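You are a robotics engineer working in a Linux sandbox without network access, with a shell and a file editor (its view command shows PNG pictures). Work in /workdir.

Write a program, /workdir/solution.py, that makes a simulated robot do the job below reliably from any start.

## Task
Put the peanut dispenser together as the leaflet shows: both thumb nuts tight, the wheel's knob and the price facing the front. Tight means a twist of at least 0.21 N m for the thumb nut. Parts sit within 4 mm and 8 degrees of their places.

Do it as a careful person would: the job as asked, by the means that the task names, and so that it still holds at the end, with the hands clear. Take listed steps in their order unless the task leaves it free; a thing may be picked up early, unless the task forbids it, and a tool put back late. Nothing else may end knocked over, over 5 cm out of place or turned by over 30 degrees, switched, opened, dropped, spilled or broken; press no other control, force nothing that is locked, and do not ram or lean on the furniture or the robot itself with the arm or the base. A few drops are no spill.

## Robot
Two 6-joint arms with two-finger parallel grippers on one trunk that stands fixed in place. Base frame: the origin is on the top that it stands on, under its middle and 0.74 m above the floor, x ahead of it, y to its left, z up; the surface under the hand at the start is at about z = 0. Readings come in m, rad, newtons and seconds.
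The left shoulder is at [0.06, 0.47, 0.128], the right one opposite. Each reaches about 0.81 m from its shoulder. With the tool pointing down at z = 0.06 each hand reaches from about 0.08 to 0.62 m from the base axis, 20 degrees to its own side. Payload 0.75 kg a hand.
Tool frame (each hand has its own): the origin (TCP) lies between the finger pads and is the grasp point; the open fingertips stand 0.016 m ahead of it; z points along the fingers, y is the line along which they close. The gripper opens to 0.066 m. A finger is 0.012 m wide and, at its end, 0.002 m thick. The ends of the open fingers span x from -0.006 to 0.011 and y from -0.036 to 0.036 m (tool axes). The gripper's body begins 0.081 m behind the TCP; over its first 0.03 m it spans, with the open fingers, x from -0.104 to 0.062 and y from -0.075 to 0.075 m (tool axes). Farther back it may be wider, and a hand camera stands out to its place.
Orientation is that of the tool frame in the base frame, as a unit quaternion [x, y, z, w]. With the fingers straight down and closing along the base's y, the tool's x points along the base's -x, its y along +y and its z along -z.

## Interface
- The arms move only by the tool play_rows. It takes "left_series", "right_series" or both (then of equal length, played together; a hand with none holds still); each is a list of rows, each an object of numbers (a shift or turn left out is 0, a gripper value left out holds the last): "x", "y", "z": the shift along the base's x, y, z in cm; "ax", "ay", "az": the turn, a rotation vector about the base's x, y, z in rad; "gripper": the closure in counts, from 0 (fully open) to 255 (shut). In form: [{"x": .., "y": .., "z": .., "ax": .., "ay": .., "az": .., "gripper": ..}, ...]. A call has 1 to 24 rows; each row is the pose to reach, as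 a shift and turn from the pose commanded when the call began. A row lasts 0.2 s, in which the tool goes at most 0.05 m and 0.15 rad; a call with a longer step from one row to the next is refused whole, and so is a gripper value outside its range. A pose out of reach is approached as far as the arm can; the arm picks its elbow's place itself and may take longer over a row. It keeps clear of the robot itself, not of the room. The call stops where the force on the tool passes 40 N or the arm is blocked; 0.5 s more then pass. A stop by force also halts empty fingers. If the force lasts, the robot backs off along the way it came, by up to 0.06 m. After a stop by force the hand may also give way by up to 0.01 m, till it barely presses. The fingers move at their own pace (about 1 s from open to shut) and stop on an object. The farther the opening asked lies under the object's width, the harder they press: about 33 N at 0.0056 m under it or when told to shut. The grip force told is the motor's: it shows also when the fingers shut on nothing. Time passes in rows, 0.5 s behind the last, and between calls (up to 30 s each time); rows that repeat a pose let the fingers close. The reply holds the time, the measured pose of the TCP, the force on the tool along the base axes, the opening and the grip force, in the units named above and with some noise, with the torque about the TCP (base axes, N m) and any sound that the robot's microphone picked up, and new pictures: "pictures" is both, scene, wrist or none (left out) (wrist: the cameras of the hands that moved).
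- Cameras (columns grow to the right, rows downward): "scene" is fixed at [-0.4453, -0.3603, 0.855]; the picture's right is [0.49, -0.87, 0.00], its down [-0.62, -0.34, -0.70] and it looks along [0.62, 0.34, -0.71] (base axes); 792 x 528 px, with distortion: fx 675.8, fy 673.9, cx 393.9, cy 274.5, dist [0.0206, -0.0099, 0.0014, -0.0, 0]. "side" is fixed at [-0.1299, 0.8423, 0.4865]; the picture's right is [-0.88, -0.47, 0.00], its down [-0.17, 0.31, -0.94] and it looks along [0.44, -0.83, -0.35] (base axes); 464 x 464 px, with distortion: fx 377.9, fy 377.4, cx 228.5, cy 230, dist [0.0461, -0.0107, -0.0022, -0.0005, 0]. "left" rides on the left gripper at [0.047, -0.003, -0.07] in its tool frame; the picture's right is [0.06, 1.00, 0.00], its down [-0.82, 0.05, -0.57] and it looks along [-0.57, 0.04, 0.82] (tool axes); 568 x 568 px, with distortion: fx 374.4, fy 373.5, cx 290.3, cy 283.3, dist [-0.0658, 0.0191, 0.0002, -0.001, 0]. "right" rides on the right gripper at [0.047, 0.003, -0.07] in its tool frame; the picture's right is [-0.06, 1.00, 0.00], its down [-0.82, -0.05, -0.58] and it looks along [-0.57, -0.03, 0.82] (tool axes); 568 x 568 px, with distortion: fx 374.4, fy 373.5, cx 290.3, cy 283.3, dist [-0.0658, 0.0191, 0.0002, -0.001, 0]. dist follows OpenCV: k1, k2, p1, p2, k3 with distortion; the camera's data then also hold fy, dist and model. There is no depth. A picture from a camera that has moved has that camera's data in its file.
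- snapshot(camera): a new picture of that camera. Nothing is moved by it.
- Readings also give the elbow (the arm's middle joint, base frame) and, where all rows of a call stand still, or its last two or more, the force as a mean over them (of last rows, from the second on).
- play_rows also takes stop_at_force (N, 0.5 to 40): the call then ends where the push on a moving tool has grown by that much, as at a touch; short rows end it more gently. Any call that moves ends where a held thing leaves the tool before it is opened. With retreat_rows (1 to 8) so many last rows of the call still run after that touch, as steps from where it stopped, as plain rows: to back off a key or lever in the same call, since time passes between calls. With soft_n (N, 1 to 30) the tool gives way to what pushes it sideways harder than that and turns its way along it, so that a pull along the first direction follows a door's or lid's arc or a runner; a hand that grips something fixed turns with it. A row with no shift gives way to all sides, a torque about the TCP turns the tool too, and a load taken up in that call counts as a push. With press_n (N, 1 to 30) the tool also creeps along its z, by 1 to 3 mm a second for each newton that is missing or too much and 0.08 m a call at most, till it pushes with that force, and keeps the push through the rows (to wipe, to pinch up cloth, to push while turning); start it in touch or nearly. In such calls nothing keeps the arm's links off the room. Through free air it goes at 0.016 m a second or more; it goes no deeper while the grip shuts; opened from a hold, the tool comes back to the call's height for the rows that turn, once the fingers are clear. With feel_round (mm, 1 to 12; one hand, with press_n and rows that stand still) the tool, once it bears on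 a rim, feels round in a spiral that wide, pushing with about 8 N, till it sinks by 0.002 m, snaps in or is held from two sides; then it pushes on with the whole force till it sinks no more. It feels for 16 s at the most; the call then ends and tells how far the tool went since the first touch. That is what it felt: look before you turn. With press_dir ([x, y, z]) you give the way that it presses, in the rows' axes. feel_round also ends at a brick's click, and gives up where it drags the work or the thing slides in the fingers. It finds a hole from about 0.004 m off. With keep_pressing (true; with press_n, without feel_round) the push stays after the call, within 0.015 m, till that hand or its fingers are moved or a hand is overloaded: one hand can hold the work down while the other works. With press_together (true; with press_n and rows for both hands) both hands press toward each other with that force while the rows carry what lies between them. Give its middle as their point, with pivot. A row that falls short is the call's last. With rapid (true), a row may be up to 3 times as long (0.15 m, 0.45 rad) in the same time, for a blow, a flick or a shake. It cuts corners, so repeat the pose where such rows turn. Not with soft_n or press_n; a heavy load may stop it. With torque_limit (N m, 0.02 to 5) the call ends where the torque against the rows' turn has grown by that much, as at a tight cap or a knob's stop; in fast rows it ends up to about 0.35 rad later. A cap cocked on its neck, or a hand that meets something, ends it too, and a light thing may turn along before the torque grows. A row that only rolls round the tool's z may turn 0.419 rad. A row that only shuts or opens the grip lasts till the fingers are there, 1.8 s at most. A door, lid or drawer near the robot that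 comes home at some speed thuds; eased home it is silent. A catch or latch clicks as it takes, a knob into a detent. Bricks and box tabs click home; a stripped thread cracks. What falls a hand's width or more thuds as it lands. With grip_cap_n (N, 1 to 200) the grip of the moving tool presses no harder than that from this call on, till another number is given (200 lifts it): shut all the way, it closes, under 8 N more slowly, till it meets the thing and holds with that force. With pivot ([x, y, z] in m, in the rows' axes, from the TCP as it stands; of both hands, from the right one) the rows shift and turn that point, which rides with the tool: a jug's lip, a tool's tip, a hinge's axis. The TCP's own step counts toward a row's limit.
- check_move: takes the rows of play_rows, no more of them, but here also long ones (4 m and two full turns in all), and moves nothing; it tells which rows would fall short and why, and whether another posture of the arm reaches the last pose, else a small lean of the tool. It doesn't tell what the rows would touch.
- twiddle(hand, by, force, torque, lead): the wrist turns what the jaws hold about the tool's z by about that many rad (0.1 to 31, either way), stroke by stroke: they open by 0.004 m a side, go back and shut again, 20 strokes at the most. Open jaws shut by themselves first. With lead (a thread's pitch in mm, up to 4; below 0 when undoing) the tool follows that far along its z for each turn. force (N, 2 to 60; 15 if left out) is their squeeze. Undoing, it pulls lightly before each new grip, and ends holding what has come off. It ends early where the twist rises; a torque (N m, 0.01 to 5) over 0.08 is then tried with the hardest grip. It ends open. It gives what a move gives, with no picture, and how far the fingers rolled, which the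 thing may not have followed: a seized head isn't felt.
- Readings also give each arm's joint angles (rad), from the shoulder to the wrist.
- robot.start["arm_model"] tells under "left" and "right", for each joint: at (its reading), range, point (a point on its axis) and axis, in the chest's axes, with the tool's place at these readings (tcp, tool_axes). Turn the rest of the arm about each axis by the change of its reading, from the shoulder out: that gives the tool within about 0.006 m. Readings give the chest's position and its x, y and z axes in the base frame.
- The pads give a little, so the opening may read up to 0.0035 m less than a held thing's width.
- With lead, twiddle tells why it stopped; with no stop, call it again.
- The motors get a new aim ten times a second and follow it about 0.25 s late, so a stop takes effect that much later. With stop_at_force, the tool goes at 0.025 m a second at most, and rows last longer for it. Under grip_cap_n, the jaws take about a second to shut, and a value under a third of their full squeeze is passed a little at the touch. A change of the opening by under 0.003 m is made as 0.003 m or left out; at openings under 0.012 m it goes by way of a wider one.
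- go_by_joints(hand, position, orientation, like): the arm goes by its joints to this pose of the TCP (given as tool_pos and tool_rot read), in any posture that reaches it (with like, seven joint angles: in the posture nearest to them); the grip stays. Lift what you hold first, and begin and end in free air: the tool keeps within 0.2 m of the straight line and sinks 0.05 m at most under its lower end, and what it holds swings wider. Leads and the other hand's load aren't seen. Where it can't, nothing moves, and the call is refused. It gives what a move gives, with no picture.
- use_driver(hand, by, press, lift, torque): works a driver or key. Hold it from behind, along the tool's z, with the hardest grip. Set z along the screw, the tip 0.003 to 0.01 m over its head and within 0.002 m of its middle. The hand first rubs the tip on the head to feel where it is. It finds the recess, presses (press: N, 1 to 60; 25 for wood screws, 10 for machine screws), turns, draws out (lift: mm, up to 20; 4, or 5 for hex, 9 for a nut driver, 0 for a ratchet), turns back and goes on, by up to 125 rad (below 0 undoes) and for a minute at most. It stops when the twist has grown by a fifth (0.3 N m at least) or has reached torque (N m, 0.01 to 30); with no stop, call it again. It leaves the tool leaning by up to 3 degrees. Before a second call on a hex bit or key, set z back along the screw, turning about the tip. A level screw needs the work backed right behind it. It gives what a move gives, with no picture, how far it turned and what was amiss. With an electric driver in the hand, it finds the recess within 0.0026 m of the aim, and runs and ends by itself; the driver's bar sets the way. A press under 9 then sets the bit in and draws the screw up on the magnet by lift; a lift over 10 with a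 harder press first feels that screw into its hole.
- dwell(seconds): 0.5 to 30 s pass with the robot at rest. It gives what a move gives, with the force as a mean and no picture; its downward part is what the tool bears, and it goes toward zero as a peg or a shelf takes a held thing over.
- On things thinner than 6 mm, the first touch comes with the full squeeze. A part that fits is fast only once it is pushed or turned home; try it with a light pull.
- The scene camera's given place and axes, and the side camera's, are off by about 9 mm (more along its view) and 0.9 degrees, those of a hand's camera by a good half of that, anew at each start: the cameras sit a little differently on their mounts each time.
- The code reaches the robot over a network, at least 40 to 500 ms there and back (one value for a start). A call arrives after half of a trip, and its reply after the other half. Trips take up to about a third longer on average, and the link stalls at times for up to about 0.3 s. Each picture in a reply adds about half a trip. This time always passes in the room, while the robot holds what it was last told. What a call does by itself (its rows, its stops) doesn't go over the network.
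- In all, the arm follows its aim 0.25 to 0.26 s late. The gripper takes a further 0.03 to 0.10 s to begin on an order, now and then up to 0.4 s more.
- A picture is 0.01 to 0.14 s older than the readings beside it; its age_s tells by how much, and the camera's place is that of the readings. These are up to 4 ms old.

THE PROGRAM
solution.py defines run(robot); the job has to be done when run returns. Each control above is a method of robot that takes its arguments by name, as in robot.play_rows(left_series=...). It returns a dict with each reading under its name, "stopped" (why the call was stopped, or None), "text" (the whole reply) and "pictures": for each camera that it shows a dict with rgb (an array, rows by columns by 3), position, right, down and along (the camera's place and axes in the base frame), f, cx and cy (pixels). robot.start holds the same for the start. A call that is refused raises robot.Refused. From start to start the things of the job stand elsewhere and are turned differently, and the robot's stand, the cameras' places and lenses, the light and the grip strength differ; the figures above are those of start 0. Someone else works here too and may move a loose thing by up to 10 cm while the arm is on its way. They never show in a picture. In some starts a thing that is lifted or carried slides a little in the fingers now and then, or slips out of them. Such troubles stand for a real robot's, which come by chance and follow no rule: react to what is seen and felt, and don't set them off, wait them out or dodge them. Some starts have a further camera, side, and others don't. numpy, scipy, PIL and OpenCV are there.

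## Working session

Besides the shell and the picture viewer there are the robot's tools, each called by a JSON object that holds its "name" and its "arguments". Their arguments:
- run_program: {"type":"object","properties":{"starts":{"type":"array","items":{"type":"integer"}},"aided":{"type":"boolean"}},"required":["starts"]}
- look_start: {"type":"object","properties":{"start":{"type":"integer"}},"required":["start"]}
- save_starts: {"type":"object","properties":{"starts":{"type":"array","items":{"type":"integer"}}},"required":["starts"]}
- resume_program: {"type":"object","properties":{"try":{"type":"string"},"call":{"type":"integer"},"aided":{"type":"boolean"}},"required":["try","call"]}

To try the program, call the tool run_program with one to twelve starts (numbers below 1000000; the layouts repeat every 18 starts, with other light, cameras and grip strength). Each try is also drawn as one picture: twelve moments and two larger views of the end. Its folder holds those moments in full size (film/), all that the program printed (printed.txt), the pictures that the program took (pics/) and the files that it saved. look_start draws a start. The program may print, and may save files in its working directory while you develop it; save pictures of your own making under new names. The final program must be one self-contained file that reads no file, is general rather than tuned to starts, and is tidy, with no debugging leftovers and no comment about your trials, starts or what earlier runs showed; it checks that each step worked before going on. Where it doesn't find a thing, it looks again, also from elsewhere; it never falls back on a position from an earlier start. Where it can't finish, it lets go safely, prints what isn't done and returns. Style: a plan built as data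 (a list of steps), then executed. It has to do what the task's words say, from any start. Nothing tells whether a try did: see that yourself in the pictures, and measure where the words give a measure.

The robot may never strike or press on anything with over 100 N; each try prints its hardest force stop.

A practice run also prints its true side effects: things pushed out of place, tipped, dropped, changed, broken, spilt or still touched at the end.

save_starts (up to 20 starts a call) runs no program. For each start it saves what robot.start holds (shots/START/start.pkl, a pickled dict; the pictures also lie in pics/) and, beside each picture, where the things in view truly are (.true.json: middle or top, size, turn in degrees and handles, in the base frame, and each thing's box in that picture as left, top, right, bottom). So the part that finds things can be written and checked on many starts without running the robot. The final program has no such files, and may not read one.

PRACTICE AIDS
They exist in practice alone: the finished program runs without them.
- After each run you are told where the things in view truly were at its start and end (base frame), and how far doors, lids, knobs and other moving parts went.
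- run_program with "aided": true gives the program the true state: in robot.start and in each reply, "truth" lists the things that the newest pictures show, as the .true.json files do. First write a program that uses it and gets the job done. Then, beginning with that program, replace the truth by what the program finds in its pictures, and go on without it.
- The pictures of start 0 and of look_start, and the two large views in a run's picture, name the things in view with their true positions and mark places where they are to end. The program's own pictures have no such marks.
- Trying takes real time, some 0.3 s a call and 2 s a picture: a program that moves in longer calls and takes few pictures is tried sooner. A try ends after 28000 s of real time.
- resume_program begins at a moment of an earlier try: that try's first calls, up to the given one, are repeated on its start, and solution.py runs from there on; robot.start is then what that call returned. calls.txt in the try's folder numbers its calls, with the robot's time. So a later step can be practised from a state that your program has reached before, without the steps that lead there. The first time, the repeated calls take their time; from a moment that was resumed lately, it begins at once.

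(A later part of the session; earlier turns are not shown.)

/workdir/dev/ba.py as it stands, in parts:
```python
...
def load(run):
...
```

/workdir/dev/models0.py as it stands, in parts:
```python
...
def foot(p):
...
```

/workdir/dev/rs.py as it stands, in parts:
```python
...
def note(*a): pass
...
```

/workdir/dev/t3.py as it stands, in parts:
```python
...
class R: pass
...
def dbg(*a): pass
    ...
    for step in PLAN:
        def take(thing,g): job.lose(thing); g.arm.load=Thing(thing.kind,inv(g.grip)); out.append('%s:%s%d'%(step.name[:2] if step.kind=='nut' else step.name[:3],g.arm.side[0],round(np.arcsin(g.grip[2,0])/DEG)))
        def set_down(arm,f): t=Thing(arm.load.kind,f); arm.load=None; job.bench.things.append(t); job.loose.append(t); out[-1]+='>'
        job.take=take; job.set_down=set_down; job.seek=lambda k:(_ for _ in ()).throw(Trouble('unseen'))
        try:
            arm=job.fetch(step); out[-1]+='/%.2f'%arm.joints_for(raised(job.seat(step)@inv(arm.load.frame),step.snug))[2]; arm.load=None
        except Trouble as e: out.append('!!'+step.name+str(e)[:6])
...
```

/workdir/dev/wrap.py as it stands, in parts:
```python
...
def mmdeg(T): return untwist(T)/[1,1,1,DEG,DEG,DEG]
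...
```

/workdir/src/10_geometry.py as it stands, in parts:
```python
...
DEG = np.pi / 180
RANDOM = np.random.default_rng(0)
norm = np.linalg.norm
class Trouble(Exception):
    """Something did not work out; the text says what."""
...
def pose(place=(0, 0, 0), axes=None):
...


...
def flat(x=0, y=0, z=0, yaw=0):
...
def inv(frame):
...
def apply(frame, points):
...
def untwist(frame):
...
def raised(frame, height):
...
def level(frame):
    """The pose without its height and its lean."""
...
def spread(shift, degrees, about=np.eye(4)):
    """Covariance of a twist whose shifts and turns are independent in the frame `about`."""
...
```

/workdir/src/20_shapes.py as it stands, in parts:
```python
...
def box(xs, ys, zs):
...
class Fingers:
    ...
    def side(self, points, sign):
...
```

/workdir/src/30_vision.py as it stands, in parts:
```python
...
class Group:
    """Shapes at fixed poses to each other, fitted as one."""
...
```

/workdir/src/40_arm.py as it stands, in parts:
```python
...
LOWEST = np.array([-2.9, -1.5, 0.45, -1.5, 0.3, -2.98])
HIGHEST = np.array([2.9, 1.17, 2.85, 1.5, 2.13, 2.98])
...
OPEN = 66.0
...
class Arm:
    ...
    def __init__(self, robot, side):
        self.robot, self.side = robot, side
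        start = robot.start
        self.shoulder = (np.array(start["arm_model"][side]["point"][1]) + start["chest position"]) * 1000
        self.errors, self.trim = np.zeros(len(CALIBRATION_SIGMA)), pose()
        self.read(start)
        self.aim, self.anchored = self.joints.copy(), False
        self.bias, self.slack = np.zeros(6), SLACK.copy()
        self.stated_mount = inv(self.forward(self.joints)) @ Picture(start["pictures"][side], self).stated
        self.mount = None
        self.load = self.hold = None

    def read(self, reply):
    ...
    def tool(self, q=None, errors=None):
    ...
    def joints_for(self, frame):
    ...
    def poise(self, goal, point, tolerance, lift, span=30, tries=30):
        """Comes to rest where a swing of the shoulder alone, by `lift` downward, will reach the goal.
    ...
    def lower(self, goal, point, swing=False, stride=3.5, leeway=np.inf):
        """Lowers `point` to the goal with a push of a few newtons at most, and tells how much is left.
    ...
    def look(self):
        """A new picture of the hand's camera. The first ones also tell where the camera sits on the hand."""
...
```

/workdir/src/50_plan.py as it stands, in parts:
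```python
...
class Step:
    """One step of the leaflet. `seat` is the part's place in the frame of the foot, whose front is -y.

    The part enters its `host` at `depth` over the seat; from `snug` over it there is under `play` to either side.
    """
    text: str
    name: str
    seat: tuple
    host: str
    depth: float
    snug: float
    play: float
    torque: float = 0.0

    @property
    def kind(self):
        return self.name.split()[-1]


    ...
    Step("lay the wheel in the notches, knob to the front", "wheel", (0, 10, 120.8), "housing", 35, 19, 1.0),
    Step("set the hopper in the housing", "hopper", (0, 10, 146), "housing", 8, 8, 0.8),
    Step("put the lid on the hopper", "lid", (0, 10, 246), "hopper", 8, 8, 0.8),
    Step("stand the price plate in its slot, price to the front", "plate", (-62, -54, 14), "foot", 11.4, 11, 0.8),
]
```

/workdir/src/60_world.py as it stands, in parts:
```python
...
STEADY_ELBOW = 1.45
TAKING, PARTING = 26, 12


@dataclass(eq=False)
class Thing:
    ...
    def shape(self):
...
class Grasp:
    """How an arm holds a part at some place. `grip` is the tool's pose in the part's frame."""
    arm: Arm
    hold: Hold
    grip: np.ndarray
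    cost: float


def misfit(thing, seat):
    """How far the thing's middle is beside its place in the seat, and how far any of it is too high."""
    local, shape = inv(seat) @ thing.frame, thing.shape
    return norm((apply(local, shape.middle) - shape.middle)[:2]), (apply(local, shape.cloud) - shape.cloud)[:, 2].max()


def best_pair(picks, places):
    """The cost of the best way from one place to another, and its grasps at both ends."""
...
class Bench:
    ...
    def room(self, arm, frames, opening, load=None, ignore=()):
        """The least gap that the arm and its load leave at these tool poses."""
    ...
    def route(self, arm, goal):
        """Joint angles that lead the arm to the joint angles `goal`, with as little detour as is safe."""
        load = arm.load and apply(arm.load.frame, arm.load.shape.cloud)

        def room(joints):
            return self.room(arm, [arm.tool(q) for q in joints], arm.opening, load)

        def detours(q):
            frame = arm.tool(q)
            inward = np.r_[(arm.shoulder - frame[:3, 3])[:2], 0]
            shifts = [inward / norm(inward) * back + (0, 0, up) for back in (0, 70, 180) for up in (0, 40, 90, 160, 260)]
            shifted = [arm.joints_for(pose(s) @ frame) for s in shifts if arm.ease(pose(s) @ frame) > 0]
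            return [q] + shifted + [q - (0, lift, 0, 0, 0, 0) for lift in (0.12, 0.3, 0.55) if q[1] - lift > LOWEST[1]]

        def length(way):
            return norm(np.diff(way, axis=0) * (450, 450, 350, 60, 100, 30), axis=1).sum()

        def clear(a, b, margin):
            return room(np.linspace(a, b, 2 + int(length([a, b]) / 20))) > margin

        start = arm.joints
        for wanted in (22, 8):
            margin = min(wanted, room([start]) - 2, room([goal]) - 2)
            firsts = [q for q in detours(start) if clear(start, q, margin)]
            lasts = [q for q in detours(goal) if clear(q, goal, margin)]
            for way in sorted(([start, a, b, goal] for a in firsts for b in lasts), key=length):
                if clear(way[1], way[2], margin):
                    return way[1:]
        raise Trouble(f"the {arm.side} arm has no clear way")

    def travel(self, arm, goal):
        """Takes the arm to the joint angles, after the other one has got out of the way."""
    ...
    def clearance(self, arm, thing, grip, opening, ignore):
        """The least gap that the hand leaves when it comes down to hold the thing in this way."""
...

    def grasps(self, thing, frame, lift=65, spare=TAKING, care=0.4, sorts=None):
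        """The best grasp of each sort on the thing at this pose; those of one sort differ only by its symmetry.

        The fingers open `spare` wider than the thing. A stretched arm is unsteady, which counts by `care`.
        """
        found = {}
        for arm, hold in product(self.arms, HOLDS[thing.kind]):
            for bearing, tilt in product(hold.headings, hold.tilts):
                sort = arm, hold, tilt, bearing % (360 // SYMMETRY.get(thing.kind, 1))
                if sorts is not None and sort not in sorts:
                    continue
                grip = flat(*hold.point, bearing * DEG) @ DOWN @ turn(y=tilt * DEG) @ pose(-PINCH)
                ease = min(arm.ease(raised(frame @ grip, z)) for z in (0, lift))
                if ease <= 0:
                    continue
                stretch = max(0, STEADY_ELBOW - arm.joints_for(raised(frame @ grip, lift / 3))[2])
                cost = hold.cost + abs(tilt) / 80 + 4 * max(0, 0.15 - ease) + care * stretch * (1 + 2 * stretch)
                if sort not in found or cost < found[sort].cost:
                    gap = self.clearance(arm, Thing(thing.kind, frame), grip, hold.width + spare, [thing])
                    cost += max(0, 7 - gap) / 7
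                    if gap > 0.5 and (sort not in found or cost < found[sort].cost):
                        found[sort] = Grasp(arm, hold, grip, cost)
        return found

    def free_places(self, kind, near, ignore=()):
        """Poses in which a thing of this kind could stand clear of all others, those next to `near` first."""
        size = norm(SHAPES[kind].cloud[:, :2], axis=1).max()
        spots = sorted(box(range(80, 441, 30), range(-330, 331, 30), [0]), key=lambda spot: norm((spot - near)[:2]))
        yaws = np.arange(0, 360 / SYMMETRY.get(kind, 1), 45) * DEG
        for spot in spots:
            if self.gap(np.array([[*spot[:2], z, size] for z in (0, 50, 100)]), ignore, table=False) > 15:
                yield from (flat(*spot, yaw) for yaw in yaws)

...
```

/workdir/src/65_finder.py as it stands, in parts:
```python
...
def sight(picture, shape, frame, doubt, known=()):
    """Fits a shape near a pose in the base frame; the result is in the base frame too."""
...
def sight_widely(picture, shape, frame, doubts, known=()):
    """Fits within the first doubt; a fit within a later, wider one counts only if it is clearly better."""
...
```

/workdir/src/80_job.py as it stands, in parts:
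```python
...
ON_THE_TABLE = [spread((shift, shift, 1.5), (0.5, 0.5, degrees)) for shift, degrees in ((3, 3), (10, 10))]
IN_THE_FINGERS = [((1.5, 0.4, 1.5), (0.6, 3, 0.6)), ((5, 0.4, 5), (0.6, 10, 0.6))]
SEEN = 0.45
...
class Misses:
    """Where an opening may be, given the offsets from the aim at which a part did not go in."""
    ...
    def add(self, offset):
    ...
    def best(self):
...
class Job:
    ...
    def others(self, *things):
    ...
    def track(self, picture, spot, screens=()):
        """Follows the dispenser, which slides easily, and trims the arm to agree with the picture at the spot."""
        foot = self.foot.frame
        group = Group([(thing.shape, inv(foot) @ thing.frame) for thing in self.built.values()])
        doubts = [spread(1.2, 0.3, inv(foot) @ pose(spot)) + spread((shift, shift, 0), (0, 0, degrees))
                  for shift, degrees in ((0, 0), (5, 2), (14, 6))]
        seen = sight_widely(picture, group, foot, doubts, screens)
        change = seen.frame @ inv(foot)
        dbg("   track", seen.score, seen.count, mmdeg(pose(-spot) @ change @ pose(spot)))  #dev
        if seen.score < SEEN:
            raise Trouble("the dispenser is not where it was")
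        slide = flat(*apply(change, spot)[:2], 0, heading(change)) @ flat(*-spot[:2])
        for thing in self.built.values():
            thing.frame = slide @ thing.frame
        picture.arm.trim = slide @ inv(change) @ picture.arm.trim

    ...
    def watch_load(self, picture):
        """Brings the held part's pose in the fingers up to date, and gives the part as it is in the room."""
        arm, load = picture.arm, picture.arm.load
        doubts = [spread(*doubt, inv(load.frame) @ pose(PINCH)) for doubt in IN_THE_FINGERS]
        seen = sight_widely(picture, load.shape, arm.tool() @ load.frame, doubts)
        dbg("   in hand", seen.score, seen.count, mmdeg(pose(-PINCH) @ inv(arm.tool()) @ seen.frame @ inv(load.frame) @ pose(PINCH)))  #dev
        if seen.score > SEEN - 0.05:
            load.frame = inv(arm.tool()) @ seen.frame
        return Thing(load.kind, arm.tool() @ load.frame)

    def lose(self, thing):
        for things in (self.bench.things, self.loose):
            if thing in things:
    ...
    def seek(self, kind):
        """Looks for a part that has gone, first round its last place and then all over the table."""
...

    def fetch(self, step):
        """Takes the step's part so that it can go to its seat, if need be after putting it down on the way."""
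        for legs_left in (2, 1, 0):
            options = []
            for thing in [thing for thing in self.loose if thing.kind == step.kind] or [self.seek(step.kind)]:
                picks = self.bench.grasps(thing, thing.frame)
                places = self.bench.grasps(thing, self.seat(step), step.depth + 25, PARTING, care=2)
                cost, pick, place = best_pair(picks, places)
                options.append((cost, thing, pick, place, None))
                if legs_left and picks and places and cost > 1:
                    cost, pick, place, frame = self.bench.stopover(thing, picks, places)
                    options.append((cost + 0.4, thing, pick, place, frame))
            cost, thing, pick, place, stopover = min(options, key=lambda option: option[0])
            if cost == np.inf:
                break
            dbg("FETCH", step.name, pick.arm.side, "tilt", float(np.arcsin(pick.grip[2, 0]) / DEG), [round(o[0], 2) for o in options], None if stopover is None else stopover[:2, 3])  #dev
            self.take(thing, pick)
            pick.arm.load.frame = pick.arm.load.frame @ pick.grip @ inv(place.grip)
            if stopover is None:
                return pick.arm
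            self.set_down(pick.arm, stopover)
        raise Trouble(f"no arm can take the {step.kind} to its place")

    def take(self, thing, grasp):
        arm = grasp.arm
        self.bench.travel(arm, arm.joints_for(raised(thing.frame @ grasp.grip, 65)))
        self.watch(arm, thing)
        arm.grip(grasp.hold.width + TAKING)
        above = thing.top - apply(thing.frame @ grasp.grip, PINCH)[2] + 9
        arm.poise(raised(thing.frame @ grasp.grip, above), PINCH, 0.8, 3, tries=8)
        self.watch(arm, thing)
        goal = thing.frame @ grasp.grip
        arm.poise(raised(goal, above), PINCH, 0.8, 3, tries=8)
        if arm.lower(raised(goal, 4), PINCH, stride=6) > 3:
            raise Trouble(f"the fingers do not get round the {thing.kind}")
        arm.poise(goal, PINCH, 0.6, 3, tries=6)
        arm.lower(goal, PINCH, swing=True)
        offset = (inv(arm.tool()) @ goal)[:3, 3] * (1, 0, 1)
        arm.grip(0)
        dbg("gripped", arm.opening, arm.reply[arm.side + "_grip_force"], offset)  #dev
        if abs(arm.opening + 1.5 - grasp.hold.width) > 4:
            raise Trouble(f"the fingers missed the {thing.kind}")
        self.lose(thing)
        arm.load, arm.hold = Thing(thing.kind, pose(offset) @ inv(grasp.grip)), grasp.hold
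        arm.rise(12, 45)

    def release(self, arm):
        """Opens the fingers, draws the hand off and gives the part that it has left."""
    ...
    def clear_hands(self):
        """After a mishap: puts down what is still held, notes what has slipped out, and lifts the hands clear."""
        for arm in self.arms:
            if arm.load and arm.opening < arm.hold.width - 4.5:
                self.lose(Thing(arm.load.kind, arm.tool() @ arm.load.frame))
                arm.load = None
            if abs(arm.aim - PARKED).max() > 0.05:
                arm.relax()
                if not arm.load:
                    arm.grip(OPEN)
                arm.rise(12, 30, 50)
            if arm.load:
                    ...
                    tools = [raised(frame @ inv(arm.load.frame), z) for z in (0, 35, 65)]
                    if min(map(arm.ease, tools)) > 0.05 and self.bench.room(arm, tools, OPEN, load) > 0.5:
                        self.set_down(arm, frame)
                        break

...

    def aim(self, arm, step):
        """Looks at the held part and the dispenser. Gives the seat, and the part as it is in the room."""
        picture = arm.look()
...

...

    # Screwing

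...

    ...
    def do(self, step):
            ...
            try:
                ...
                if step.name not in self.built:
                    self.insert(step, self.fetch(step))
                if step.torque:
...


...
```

```bash
cd /workdir && python - <<'E'
import re
def sub(path,a,b,n=1):
    s=open(path).read(); assert s.count(a)>=1,(path,a); open(path,'w').write(s.replace(a,b) if n==0 else s.replace(a,b,n))
P='src/50_plan.py'
sub(P,'''    The part enters its `host` at `depth` over the seat; from `snug` over it there is under `play` to either side.
    """''','''    The part enters its `host` at `depth` over the seat; from `snug` over it there is under `play` to either side.
    In a `blind` step the held part hides the dispenser from the hand's camera.
    """''')
sub(P,"    torque: float = 0.0\n","    torque: float = 0.0\n    blind: bool = False\n")
sub(P,'"housing", 8, 8, 0.8),','"housing", 8, 8, 0.8, blind=True),')
sub(P,'"hopper", 8, 8, 0.8),','"hopper", 8, 8, 0.8, blind=True),')
sub(P,'(-62, -54, 14), "foot", 11.4, 11, 0.8)','(-62, -54, 17), "foot", 8.4, 8, 0.8)')

W='src/60_world.py'
sub(W,'''    local, shape = inv(seat) @ thing.frame, thing.shape
    return norm((apply(local, shape.middle) - shape.middle)[:2]), (apply(local, shape.cloud) - shape.cloud)[:, 2].max()
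''','''    local, shape = inv(seat) @ thing.frame, thing.shape
    marks = AXLE if thing.kind == "wheel" else shape.cloud
    return norm((apply(local, shape.middle) - shape.middle)[:2]), (apply(local, marks) - marks)[:, 2].max()
''')
sub(W,"TAKING, PARTING = 26, 12\n","TAKING, PARTING = 26, 12\nAXLE = box([0], (-28, 28), [17.2])\n")
sub(W,'''    hold: Hold
    grip''','''    hold: Hold
    tilt: float
    grip''')
sub(W,"Grasp(arm, hold, grip, cost)","Grasp(arm, hold, tilt, grip, cost)")
sub(W,'''        def detours(q):
''','''        def detours(q, guesses):
''')
sub(W,'''            return [q] + shifted + [q - (0, lift, 0, 0, 0, 0) for lift in (0.12, 0.3, 0.55) if q[1] - lift > LOWEST[1]]
''','''            swung = [q - (0, lift, 0, 0, 0, 0) for lift in (0.12, 0.3, 0.55)]
            swung += list(RANDOM.normal(q - (0, 0.3, 0, 0, 0, 0), 0.2, (guesses, 6)))
            return [q] + shifted + [np.clip(aim, LOWEST, HIGHEST) for aim in swung]
''')
sub(W,'''        for wanted in (22, 8):
            margin = min(wanted, room([start]) - 2, room([goal]) - 2)
            firsts = [q for q in detours(start) if clear(start, q, margin)]
            lasts = [q for q in detours(goal) if clear(q, goal, margin)]
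''','''        for wanted, leeway, guesses in ((22, 2, 0), (8, 2, 0), (4, 4, 40)):
            margin = min(wanted, room([start]) - leeway, room([goal]) - leeway)
            firsts = [q for q in detours(start, guesses) if clear(start, q, margin)]
            lasts = [q for q in detours(goal, guesses) if clear(q, goal, margin)]
''')
sub(W,'''        spots = sorted(box(range(80, 441, 30), range(-330, 331, 30), [0]), key=lambda spot: norm((spot - near)[:2]))
''','''        spots = sorted(box(range(80, 441, 30), range(-330, 331, 30), [0]), key=lambda spot: norm((spot - near)[:2]))
''')
s=open(W).read()
s+='''    def way_to(self, thing, loose):
        """Which of the loose things keeps the hand off this one, and a grasp and a free place to move it by."""
        for other in sorted(loose, key=lambda other: norm((other.frame - thing.frame)[:2, 3]))[1:4]:
            if self.grasps(thing, thing.frame, ignore=[other]):
                picks = self.grasps(other, other.frame)
                places = (frame for frame in self.free_places(other.kind, other.frame[:3, 3], [other])
                          if norm((frame - thing.frame)[:2, 3]) > 170)
                for frame in islice(places, 120 if picks else 0):
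                    cost, pick, put = best_pair(picks, self.grasps(other, frame, sorts=picks))
                    if cost < 2 * min(grasp.cost for grasp in picks.values()) + 0.6:
                        return other, pick, put, frame
        raise Trouble(f"no hand can get at the {thing.kind}")

'''
s=s.replace("care=0.4, sorts=None):","care=0.4, sorts=None, ignore=()):").replace("hold.width + spare, [thing])","hold.width + spare, [thing, *ignore])")
open(W,'w').write(s)

A='src/40_arm.py'
sub(A,"        self.load = self.hold = None\n","        self.load = self.hold = self.grasped = None\n")

J='src/80_job.py'
sub(J,"IN_THE_FINGERS = [((1.5, 0.4, 1.5), (0.6, 3, 0.6)), ((5, 0.4, 5), (0.6, 10, 0.6))]","IN_THE_FINGERS = [((1.5, 0.4, 1.5), 0.6), ((5, 0.4, 5), (0.6, 10, 0.6))]")
sub(J,'''        foot = self.foot.frame
        group = Group([(thing.shape, inv(foot) @ thing.frame) for thing in self.built.values()])
        doubts = [spread(1.2, 0.3, inv(foot) @ pose(spot)) + spread((shift, shift, 0), (0, 0, degrees))
                  for shift, degrees in ((0, 0), (5, 2), (14, 6))]
''','''        foot, trimmed = self.foot.frame, not np.array_equal(picture.arm.trim, pose())
        group = Group([(thing.shape, inv(foot) @ thing.frame) for thing in self.built.values()])
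        drift = spread(*((0.4, 0.1) if trimmed else (1.2, 0.3)), inv(foot) @ pose(spot))
        doubts = [drift + spread((shift, shift, 0), (0, 0, degrees)) for shift, degrees in ((0.6, 0.2), (5, 2), (14, 6))]
''')
sub(J,'''        if seen.score < SEEN:
            raise Trouble("the dispenser is not where it was")
''','''        if seen.count < 100:
            return
        if seen.score < SEEN:
            raise Trouble("the dispenser is not where it was")
''')
sub(J,'''        seen = sight_widely(picture, load.shape, arm.tool() @ load.frame, doubts)
''','''        seen = sight_widely(picture, load.shape, arm.tool() @ arm.grasped, doubts)
''')
sub(J,'''            load.frame = inv(arm.tool()) @ seen.frame
''','''            load.frame = inv(arm.tool()) @ seen.frame
            slip = untwist(inv(arm.grasped) @ load.frame)
            if norm(slip[:3]) > 2 or norm(slip[3:]) > 1.5 * DEG:
                arm.grasped = load.frame
''')
a=open(J).read(); i=a.index("    def fetch(self, step):"); j=a.index("    def take(self, thing, grasp):")
a=a[:i]+'''    def fetch(self, step):
        """Takes the step's part so that it can go to its seat. Gives the arm, and its trim at the seat if known.

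        If need be, a part that is in the way is moved first, or this one is put down once on its way.
        """
        for legs_left in (3, 2, 1, 0):
            options = []
            for thing in [thing for thing in self.loose if thing.kind == step.kind] or [self.seek(step.kind)]:
                picks = self.bench.grasps(thing, thing.frame)
                places = self.bench.grasps(thing, self.seat(step), step.depth + 25, PARTING, care=2)
                places = {sort: grasp for sort, grasp in places.items() if grasp.tilt >= 0 or not step.blind}
                cost, pick, place = best_pair(picks, places)
                options.append((cost, thing, pick, place, None))
                if legs_left and picks and places and cost > 1:
                    cost, pick, place, frame = self.bench.stopover(thing, picks, places)
                    options.append((cost + 0.4, thing, pick, place, frame))
            cost, thing, pick, place, stopover = min(options, key=lambda option: option[0])
            if cost == np.inf:
                thing, pick, place, stopover = self.bench.way_to(thing, self.loose)
            dbg("FETCH", step.name, thing.kind, pick.arm.side, "tilt", pick.tilt, [float(round(o[0], 2)) for o in options], None if stopover is None else stopover[:2, 3])  #dev
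            trim = self.rehearse(step, place) if step.blind and stopover is None else pose()
            self.take(thing, pick, place)
            if stopover is None:
                return pick.arm, trim
            self.set_down(pick.arm, stopover)
        raise Trouble(f"no arm can take the {step.kind} to its place")

    def rehearse(self, step, grasp):
        """Sights the seat with the empty hand, from the very pose in which it will bring the part."""
        self.bench.travel(grasp.arm, grasp.arm.joints_for(raised(self.seat(step) @ grasp.grip, step.depth + 8)))
        self.watch_seat(grasp.arm.look(), step)
        return grasp.arm.trim

'''+a[j:]
a=a.replace('''    def take(self, thing, grasp):
''','''    def take(self, thing, grasp, wanted):
        """Picks the thing up. A symmetric one then counts as held in the `wanted` grasp, which looks the same."""
''').replace('''        arm.load, arm.hold = Thing(thing.kind, pose(offset) @ inv(grasp.grip)), grasp.hold
''','''        arm.hold, arm.grasped = grasp.hold, pose(offset) @ inv(wanted.grip)
        arm.load = Thing(thing.kind, arm.grasped)
''')
i=a.index("    def aim(self, arm, step):"); j=a.index("    # Screwing")
a=a[:i]+'''    def watch_seat(self, picture, step, screens=()):
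        """Brings the dispenser's pose up to date, and that of the part which has the step's seat."""
        self.track(picture, self.seat(step)[:3, 3] + (0, 0, step.snug), screens)
        host = self.built[step.host]
        if host is not self.foot:
            seen = sight(picture, host.shape, host.frame, spread((0.5, 0.5, 0.1), (0.05, 0.05, 0.4)),
                         self.others(host) + list(screens))
            dbg("   host", seen.score, seen.count, mmdeg(inv(host.frame) @ seen.frame))  #dev
            if seen.score > 0.55 and seen.count > 100:
                host.frame = host.frame @ level(inv(host.frame) @ seen.frame)
        note("aim", picture, [(t.kind, t.frame) for t in list(screens) + list(self.built.values())[::-1]])  #dev

    def aim(self, arm, step):
        """Looks at the held part and the dispenser. Gives the seat, and the part's origin in the tool frame."""
        picture = arm.look()
        self.watch_seat(picture, step, [self.watch_load(picture)])
        dbg("   at", mmdeg(inv(self.seat(step)) @ arm.tool() @ arm.load.frame))  #dev
        return self.seat(step), arm.load.frame[:3, 3]

    def insert(self, step, arm, trim):
        """Lowers the held part into its seat. Where it lands on a rim, it is lifted and tried again."""
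        def goal(height, offset=(0, 0, 0)):
            return seat @ pose(offset) @ flat(z=height) @ inv(arm.load.frame)

        seat, span, misses = self.seat(step), max(20, arm.load.shape.high[0]), Misses(step.play)
        self.bench.travel(arm, arm.joints_for(goal(step.depth + 25)))
        arm.trim = trim
        for height in [step.depth + 2] + [step.depth] * (step.snug < step.depth - 2):
            seat, point = self.aim(arm, step)
            if self.bench.clearance(arm, Thing(step.kind, seat), inv(arm.load.frame), arm.opening, []) < -1.5:
                raise Trouble(f"the {step.kind} has shifted too far in the fingers")
            arm.poise(goal(height), point, 0.8, 4, span, tries=8)
        arm.lower(goal(step.snug + 5), point)
        for _ in range(16):
            (seat, point), offset = self.aim(arm, step), misses.best()
            arm.poise(goal(step.snug, offset), point, step.play / 2, 3, span, tries=14)
            left = arm.lower(goal(step.snug - 3.5, offset), point, swing=True, leeway=step.play + 0.8)
            reached = apply(inv(seat) @ arm.tool(), point)
            dbg("ATTEMPT", step.name, offset[:2], reached, left, "q2", arm.joints[2])  #dev
            if left < 1.5:
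                left = arm.lower(goal(6 if step.torque else -6 if step.blind else -0.5, offset), point)
                if step.blind and left < 1:
                    raise Trouble(f"nothing bears the {step.kind} where its seat should be")
                seat, _ = self.aim(arm, step)
                if misfit(Thing(step.kind, arm.tool() @ arm.load.frame), seat)[1] < max(2, step.snug - 2.5):
                    return self.inspect(step, arm, self.release(arm))
            misses.add(reached)
        raise Trouble(f"the {step.kind} does not go in")

    def inspect(self, step, arm, thing):
        """Counts the part as built in if the camera shows it in its seat."""
        picture = arm.look()
        self.track(picture, self.seat(step)[:3, 3], [thing])
        seat, perch = self.seat(step), 7 if step.torque else 0
        doubts = [spread((1, 1, 1.5 + perch), 0.7), spread(3, 3), spread(6, 7)]
        seen = sight_widely(picture, thing.shape, raised(seat, perch), doubts, self.others(thing))
        thing.frame = seen.frame
        aside, high = misfit(thing, seat)
        note("placed", picture, [(thing.kind, seen.frame)], seen.score, aside, high, mmdeg(inv(seat) @ seen.frame))  #dev
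        if seen.score < SEEN - 0.05:
            self.lose(thing)
            raise Trouble(f"the {step.kind} is not in its seat")
        if aside > step.play + 2 or high > (step.snug - 1.5 if step.torque else 2.5):
            raise Trouble(f"the {step.kind} does not sit right")
        if step.kind not in ("nut", "wheel"):
            thing.frame = seat @ level(inv(seat) @ seen.frame @ flat(z=thing.shape.high[2]))
        self.loose.remove(thing)
        self.built[step.name] = thing

'''+a[j:]
a=a.replace("self.insert(step, self.fetch(step))","self.insert(step, *self.fetch(step))")
a=a.replace('''                    if min(map(arm.ease, tools)) > 0.05 and self.bench.room(arm, tools, OPEN, load) > 0.5:
''','''                    if min(map(arm.ease, tools)) > 0.05 and self.bench.room(arm, tools, OPEN, load) > 0.5:
''')
open(J,'w').write(a)
E
sed -i "s/def take(thing,g): job.lose(thing); g.arm.load=Thing(thing.kind,inv(g.grip)); out.append('%s:%s%d'%(step.name\[:2\] if step.kind=='nut' else step.name\[:3\],g.arm.side\[0\],round(np.arcsin(g.grip\[2,0\])\/DEG)))/def take(thing,g,w): job.lose(thing); g.arm.load=Thing(thing.kind,inv(w.grip)); out.append('%s:%s%d'%(step.name[:2] if step.kind=='nut' else thing.kind[:3],g.arm.side[0],g.tilt))/; s/job.take=take;/job.take=take; job.rehearse=lambda *a:None;/; s/arm=job.fetch(step);/arm=job.fetch(step)[0];/" dev/t3.py
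(python dev/t3.py 0 1 2 3 4 5 6 7 8 > /tmp/a.txt 2>&1 & python dev/t3.py 14 9 10 11 12 13 15 16 17 > /tmp/b.txt 2>&1; wait); cat /tmp/a.txt /tmp/b.txt
```

```text
0 4s dis:r10/1.74 cup:r0/1.55 bri:l40/1.43 le:r20/1.47 ri:r0/1.71 spo:r10/1.61 hou:r0/1.36 whe:r20/1.59 hop:r20/1.39 lid:r40/1.60 pla:l30/1.76
1 2s dis:l0> dis:r10/1.39 cup:r-10/1.35 bri:l30/1.34 le:l20/1.45 ri:r0/1.37 spo:r20/1.43 hou:r40/1.42 whe:r10> whe:r-20/1.26 hop:r40/1.41 lid:r40/1.33 pla:l30/1.85
2 10s dis:l0> dis:r10/1.74 cup:r0/1.55 bri:l40/1.43 le:r20/1.47 ri:r0/1.71 spo:r0/1.46 hou:r30/1.85 whe:r-10/1.50 hop:r20/1.39 lid:r30/1.44 pla:l30/1.76
3 3s dis:r10/1.74 cup:r0/1.55 bri:l-40/1.41 le:r20/1.47 ri:r0/1.71 spo:r0/1.46 hou:r10/1.46 whe:r-10/1.50 hop:r20/1.39 lid:r30/1.44 pla:l30/1.76
4 4s dis:l0> dis:r10/1.74 cup:r0/1.55 bri:l40/1.43 le:r20/1.47 ri:r0/1.71 spo:r0/1.46 hou:r20/1.55 whe:r-20/1.58 hop:r20/1.39 lid:r30/1.44 pla:l30/1.76
5 3s dis:l0> dis:r10/1.39 cup:r30/1.48 bri:l30/1.34 le:l20/1.45 ri:r0/1.37 spo:r20/1.43 hou:r40/1.42 whe:r-20/1.26 hop:r40/1.41 lid:r10> lid:r40/1.33 pla:l30/1.85
6 10s dis:l0> dis:r10/1.74 cup:r0/1.55 bri:l40/1.43 le:r20/1.47 ri:r0/1.71 spo:r0/1.46 hou:r0/1.36 whe:r-10/1.50 hop:r20/1.39 lid:r30/1.44 pla:l30/1.76
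7 2s dis:r10/1.39 cup:r-10/1.35 bri:l30/1.34 le:l20/1.45 ri:r0/1.37 spo:r20/1.43 hou:r-20/1.18 whe:r30/1.37 hop:r40/1.41 lid:r40/1.29 pla:l30/1.85
8 4s dis:l10/1.23 cup:l20/1.39 bri:l-30/1.46 le:l10/1.43 ri:r0/1.52 spo:r-20/1.55 hou:r30/1.41 whe:r20/1.36 hop:r30/1.38 lid:r40/1.44 pla:l30/1.96
14 5s dis:l0> dis:r10/1.74 cup:r0/1.55 bri:l40/1.43 le:r20/1.47 ri:r0/1.71 spo:r0/1.46 hou:r20/1.71 hop:r0> whe:r0/1.44 hop:r20/1.39 lid:r30/1.43 pla:l30/1.76
9 3s dis:l0> dis:r10/1.39 cup:r30/1.48 bri:l30/1.34 le:l20/1.45 ri:l0> ri:r0/1.37 spo:r20/1.43 hou:r-30/1.30 whe:r30/1.37 hop:r40/1.41 lid:r40/1.33 pla:l30/1.85
10 2s dis:l0> dis:r10/1.39 cup:r20/1.52 bri:l30/1.34 le:l20/1.45 ri:r0/1.37 spo:r-20/1.41 hou:r40/1.42 whe:r30/1.37 hop:r40/1.41 lid:r40/1.33 pla:l30/1.85
11 42s dis:l0> dis:r10/1.60 cup:l0> cup:r0/1.40 bri:l40/1.28 le:r20/1.32 ri:r0/1.57 spo:r0/1.31 hou:r20/1.45 whe:r-30/1.60 hop:r30/1.41 lid:r40/1.53 pla:l30/1.66
12 5s dis:l0> dis:r10/1.74 cup:r0/1.55 bri:l40/1.43 le:r20/1.47 ri:r0/1.71 spo:r0/1.46 hou:r0/1.36 whe:r-10/1.50 hop:r20/1.39 lid:r30/1.43 pla:l30/1.76
13 24s dis:l10/1.56 cup:l0/1.36 bri:l10/1.43 le:l0/1.52 ri:l20/1.28 spo:r0> spo:l10/1.43 hou:r0> hou:l-20/1.39 whe:r0> whe:l-10/1.36 hop:r0> hop:l30/1.38 lid:r0> lid:l40/1.49 pla:l30/2.17
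15 3s dis:l0> dis:r10/1.39 cup:r10/1.35 bri:l30/1.34 le:l20/1.45 ri:r0/1.37 spo:r20/1.43 hou:r40/1.42 whe:r-10> whe:r30/1.37 hop:r40/1.41 lid:r40/1.33 pla:l30/1.85
16 4s dis:r10/1.74 cup:r0/1.55 bri:l40/1.43 le:r20/1.47 ri:r0/1.71 spo:r0/1.46 hou:r10/1.46 whe:r-10/1.50 hop:r20/1.39 lid:r30/1.44 pla:l30/1.76
17 3s dis:l0> dis:r10/1.74 cup:r0/1.55 bri:l40/1.43 le:r20/1.47 ri:r0/1.71 spo:r0/1.46 hou:r0/1.36 whe:r-10/1.50 hop:r20/1.39 lid:r30/1.44 pla:l30/1.76
```

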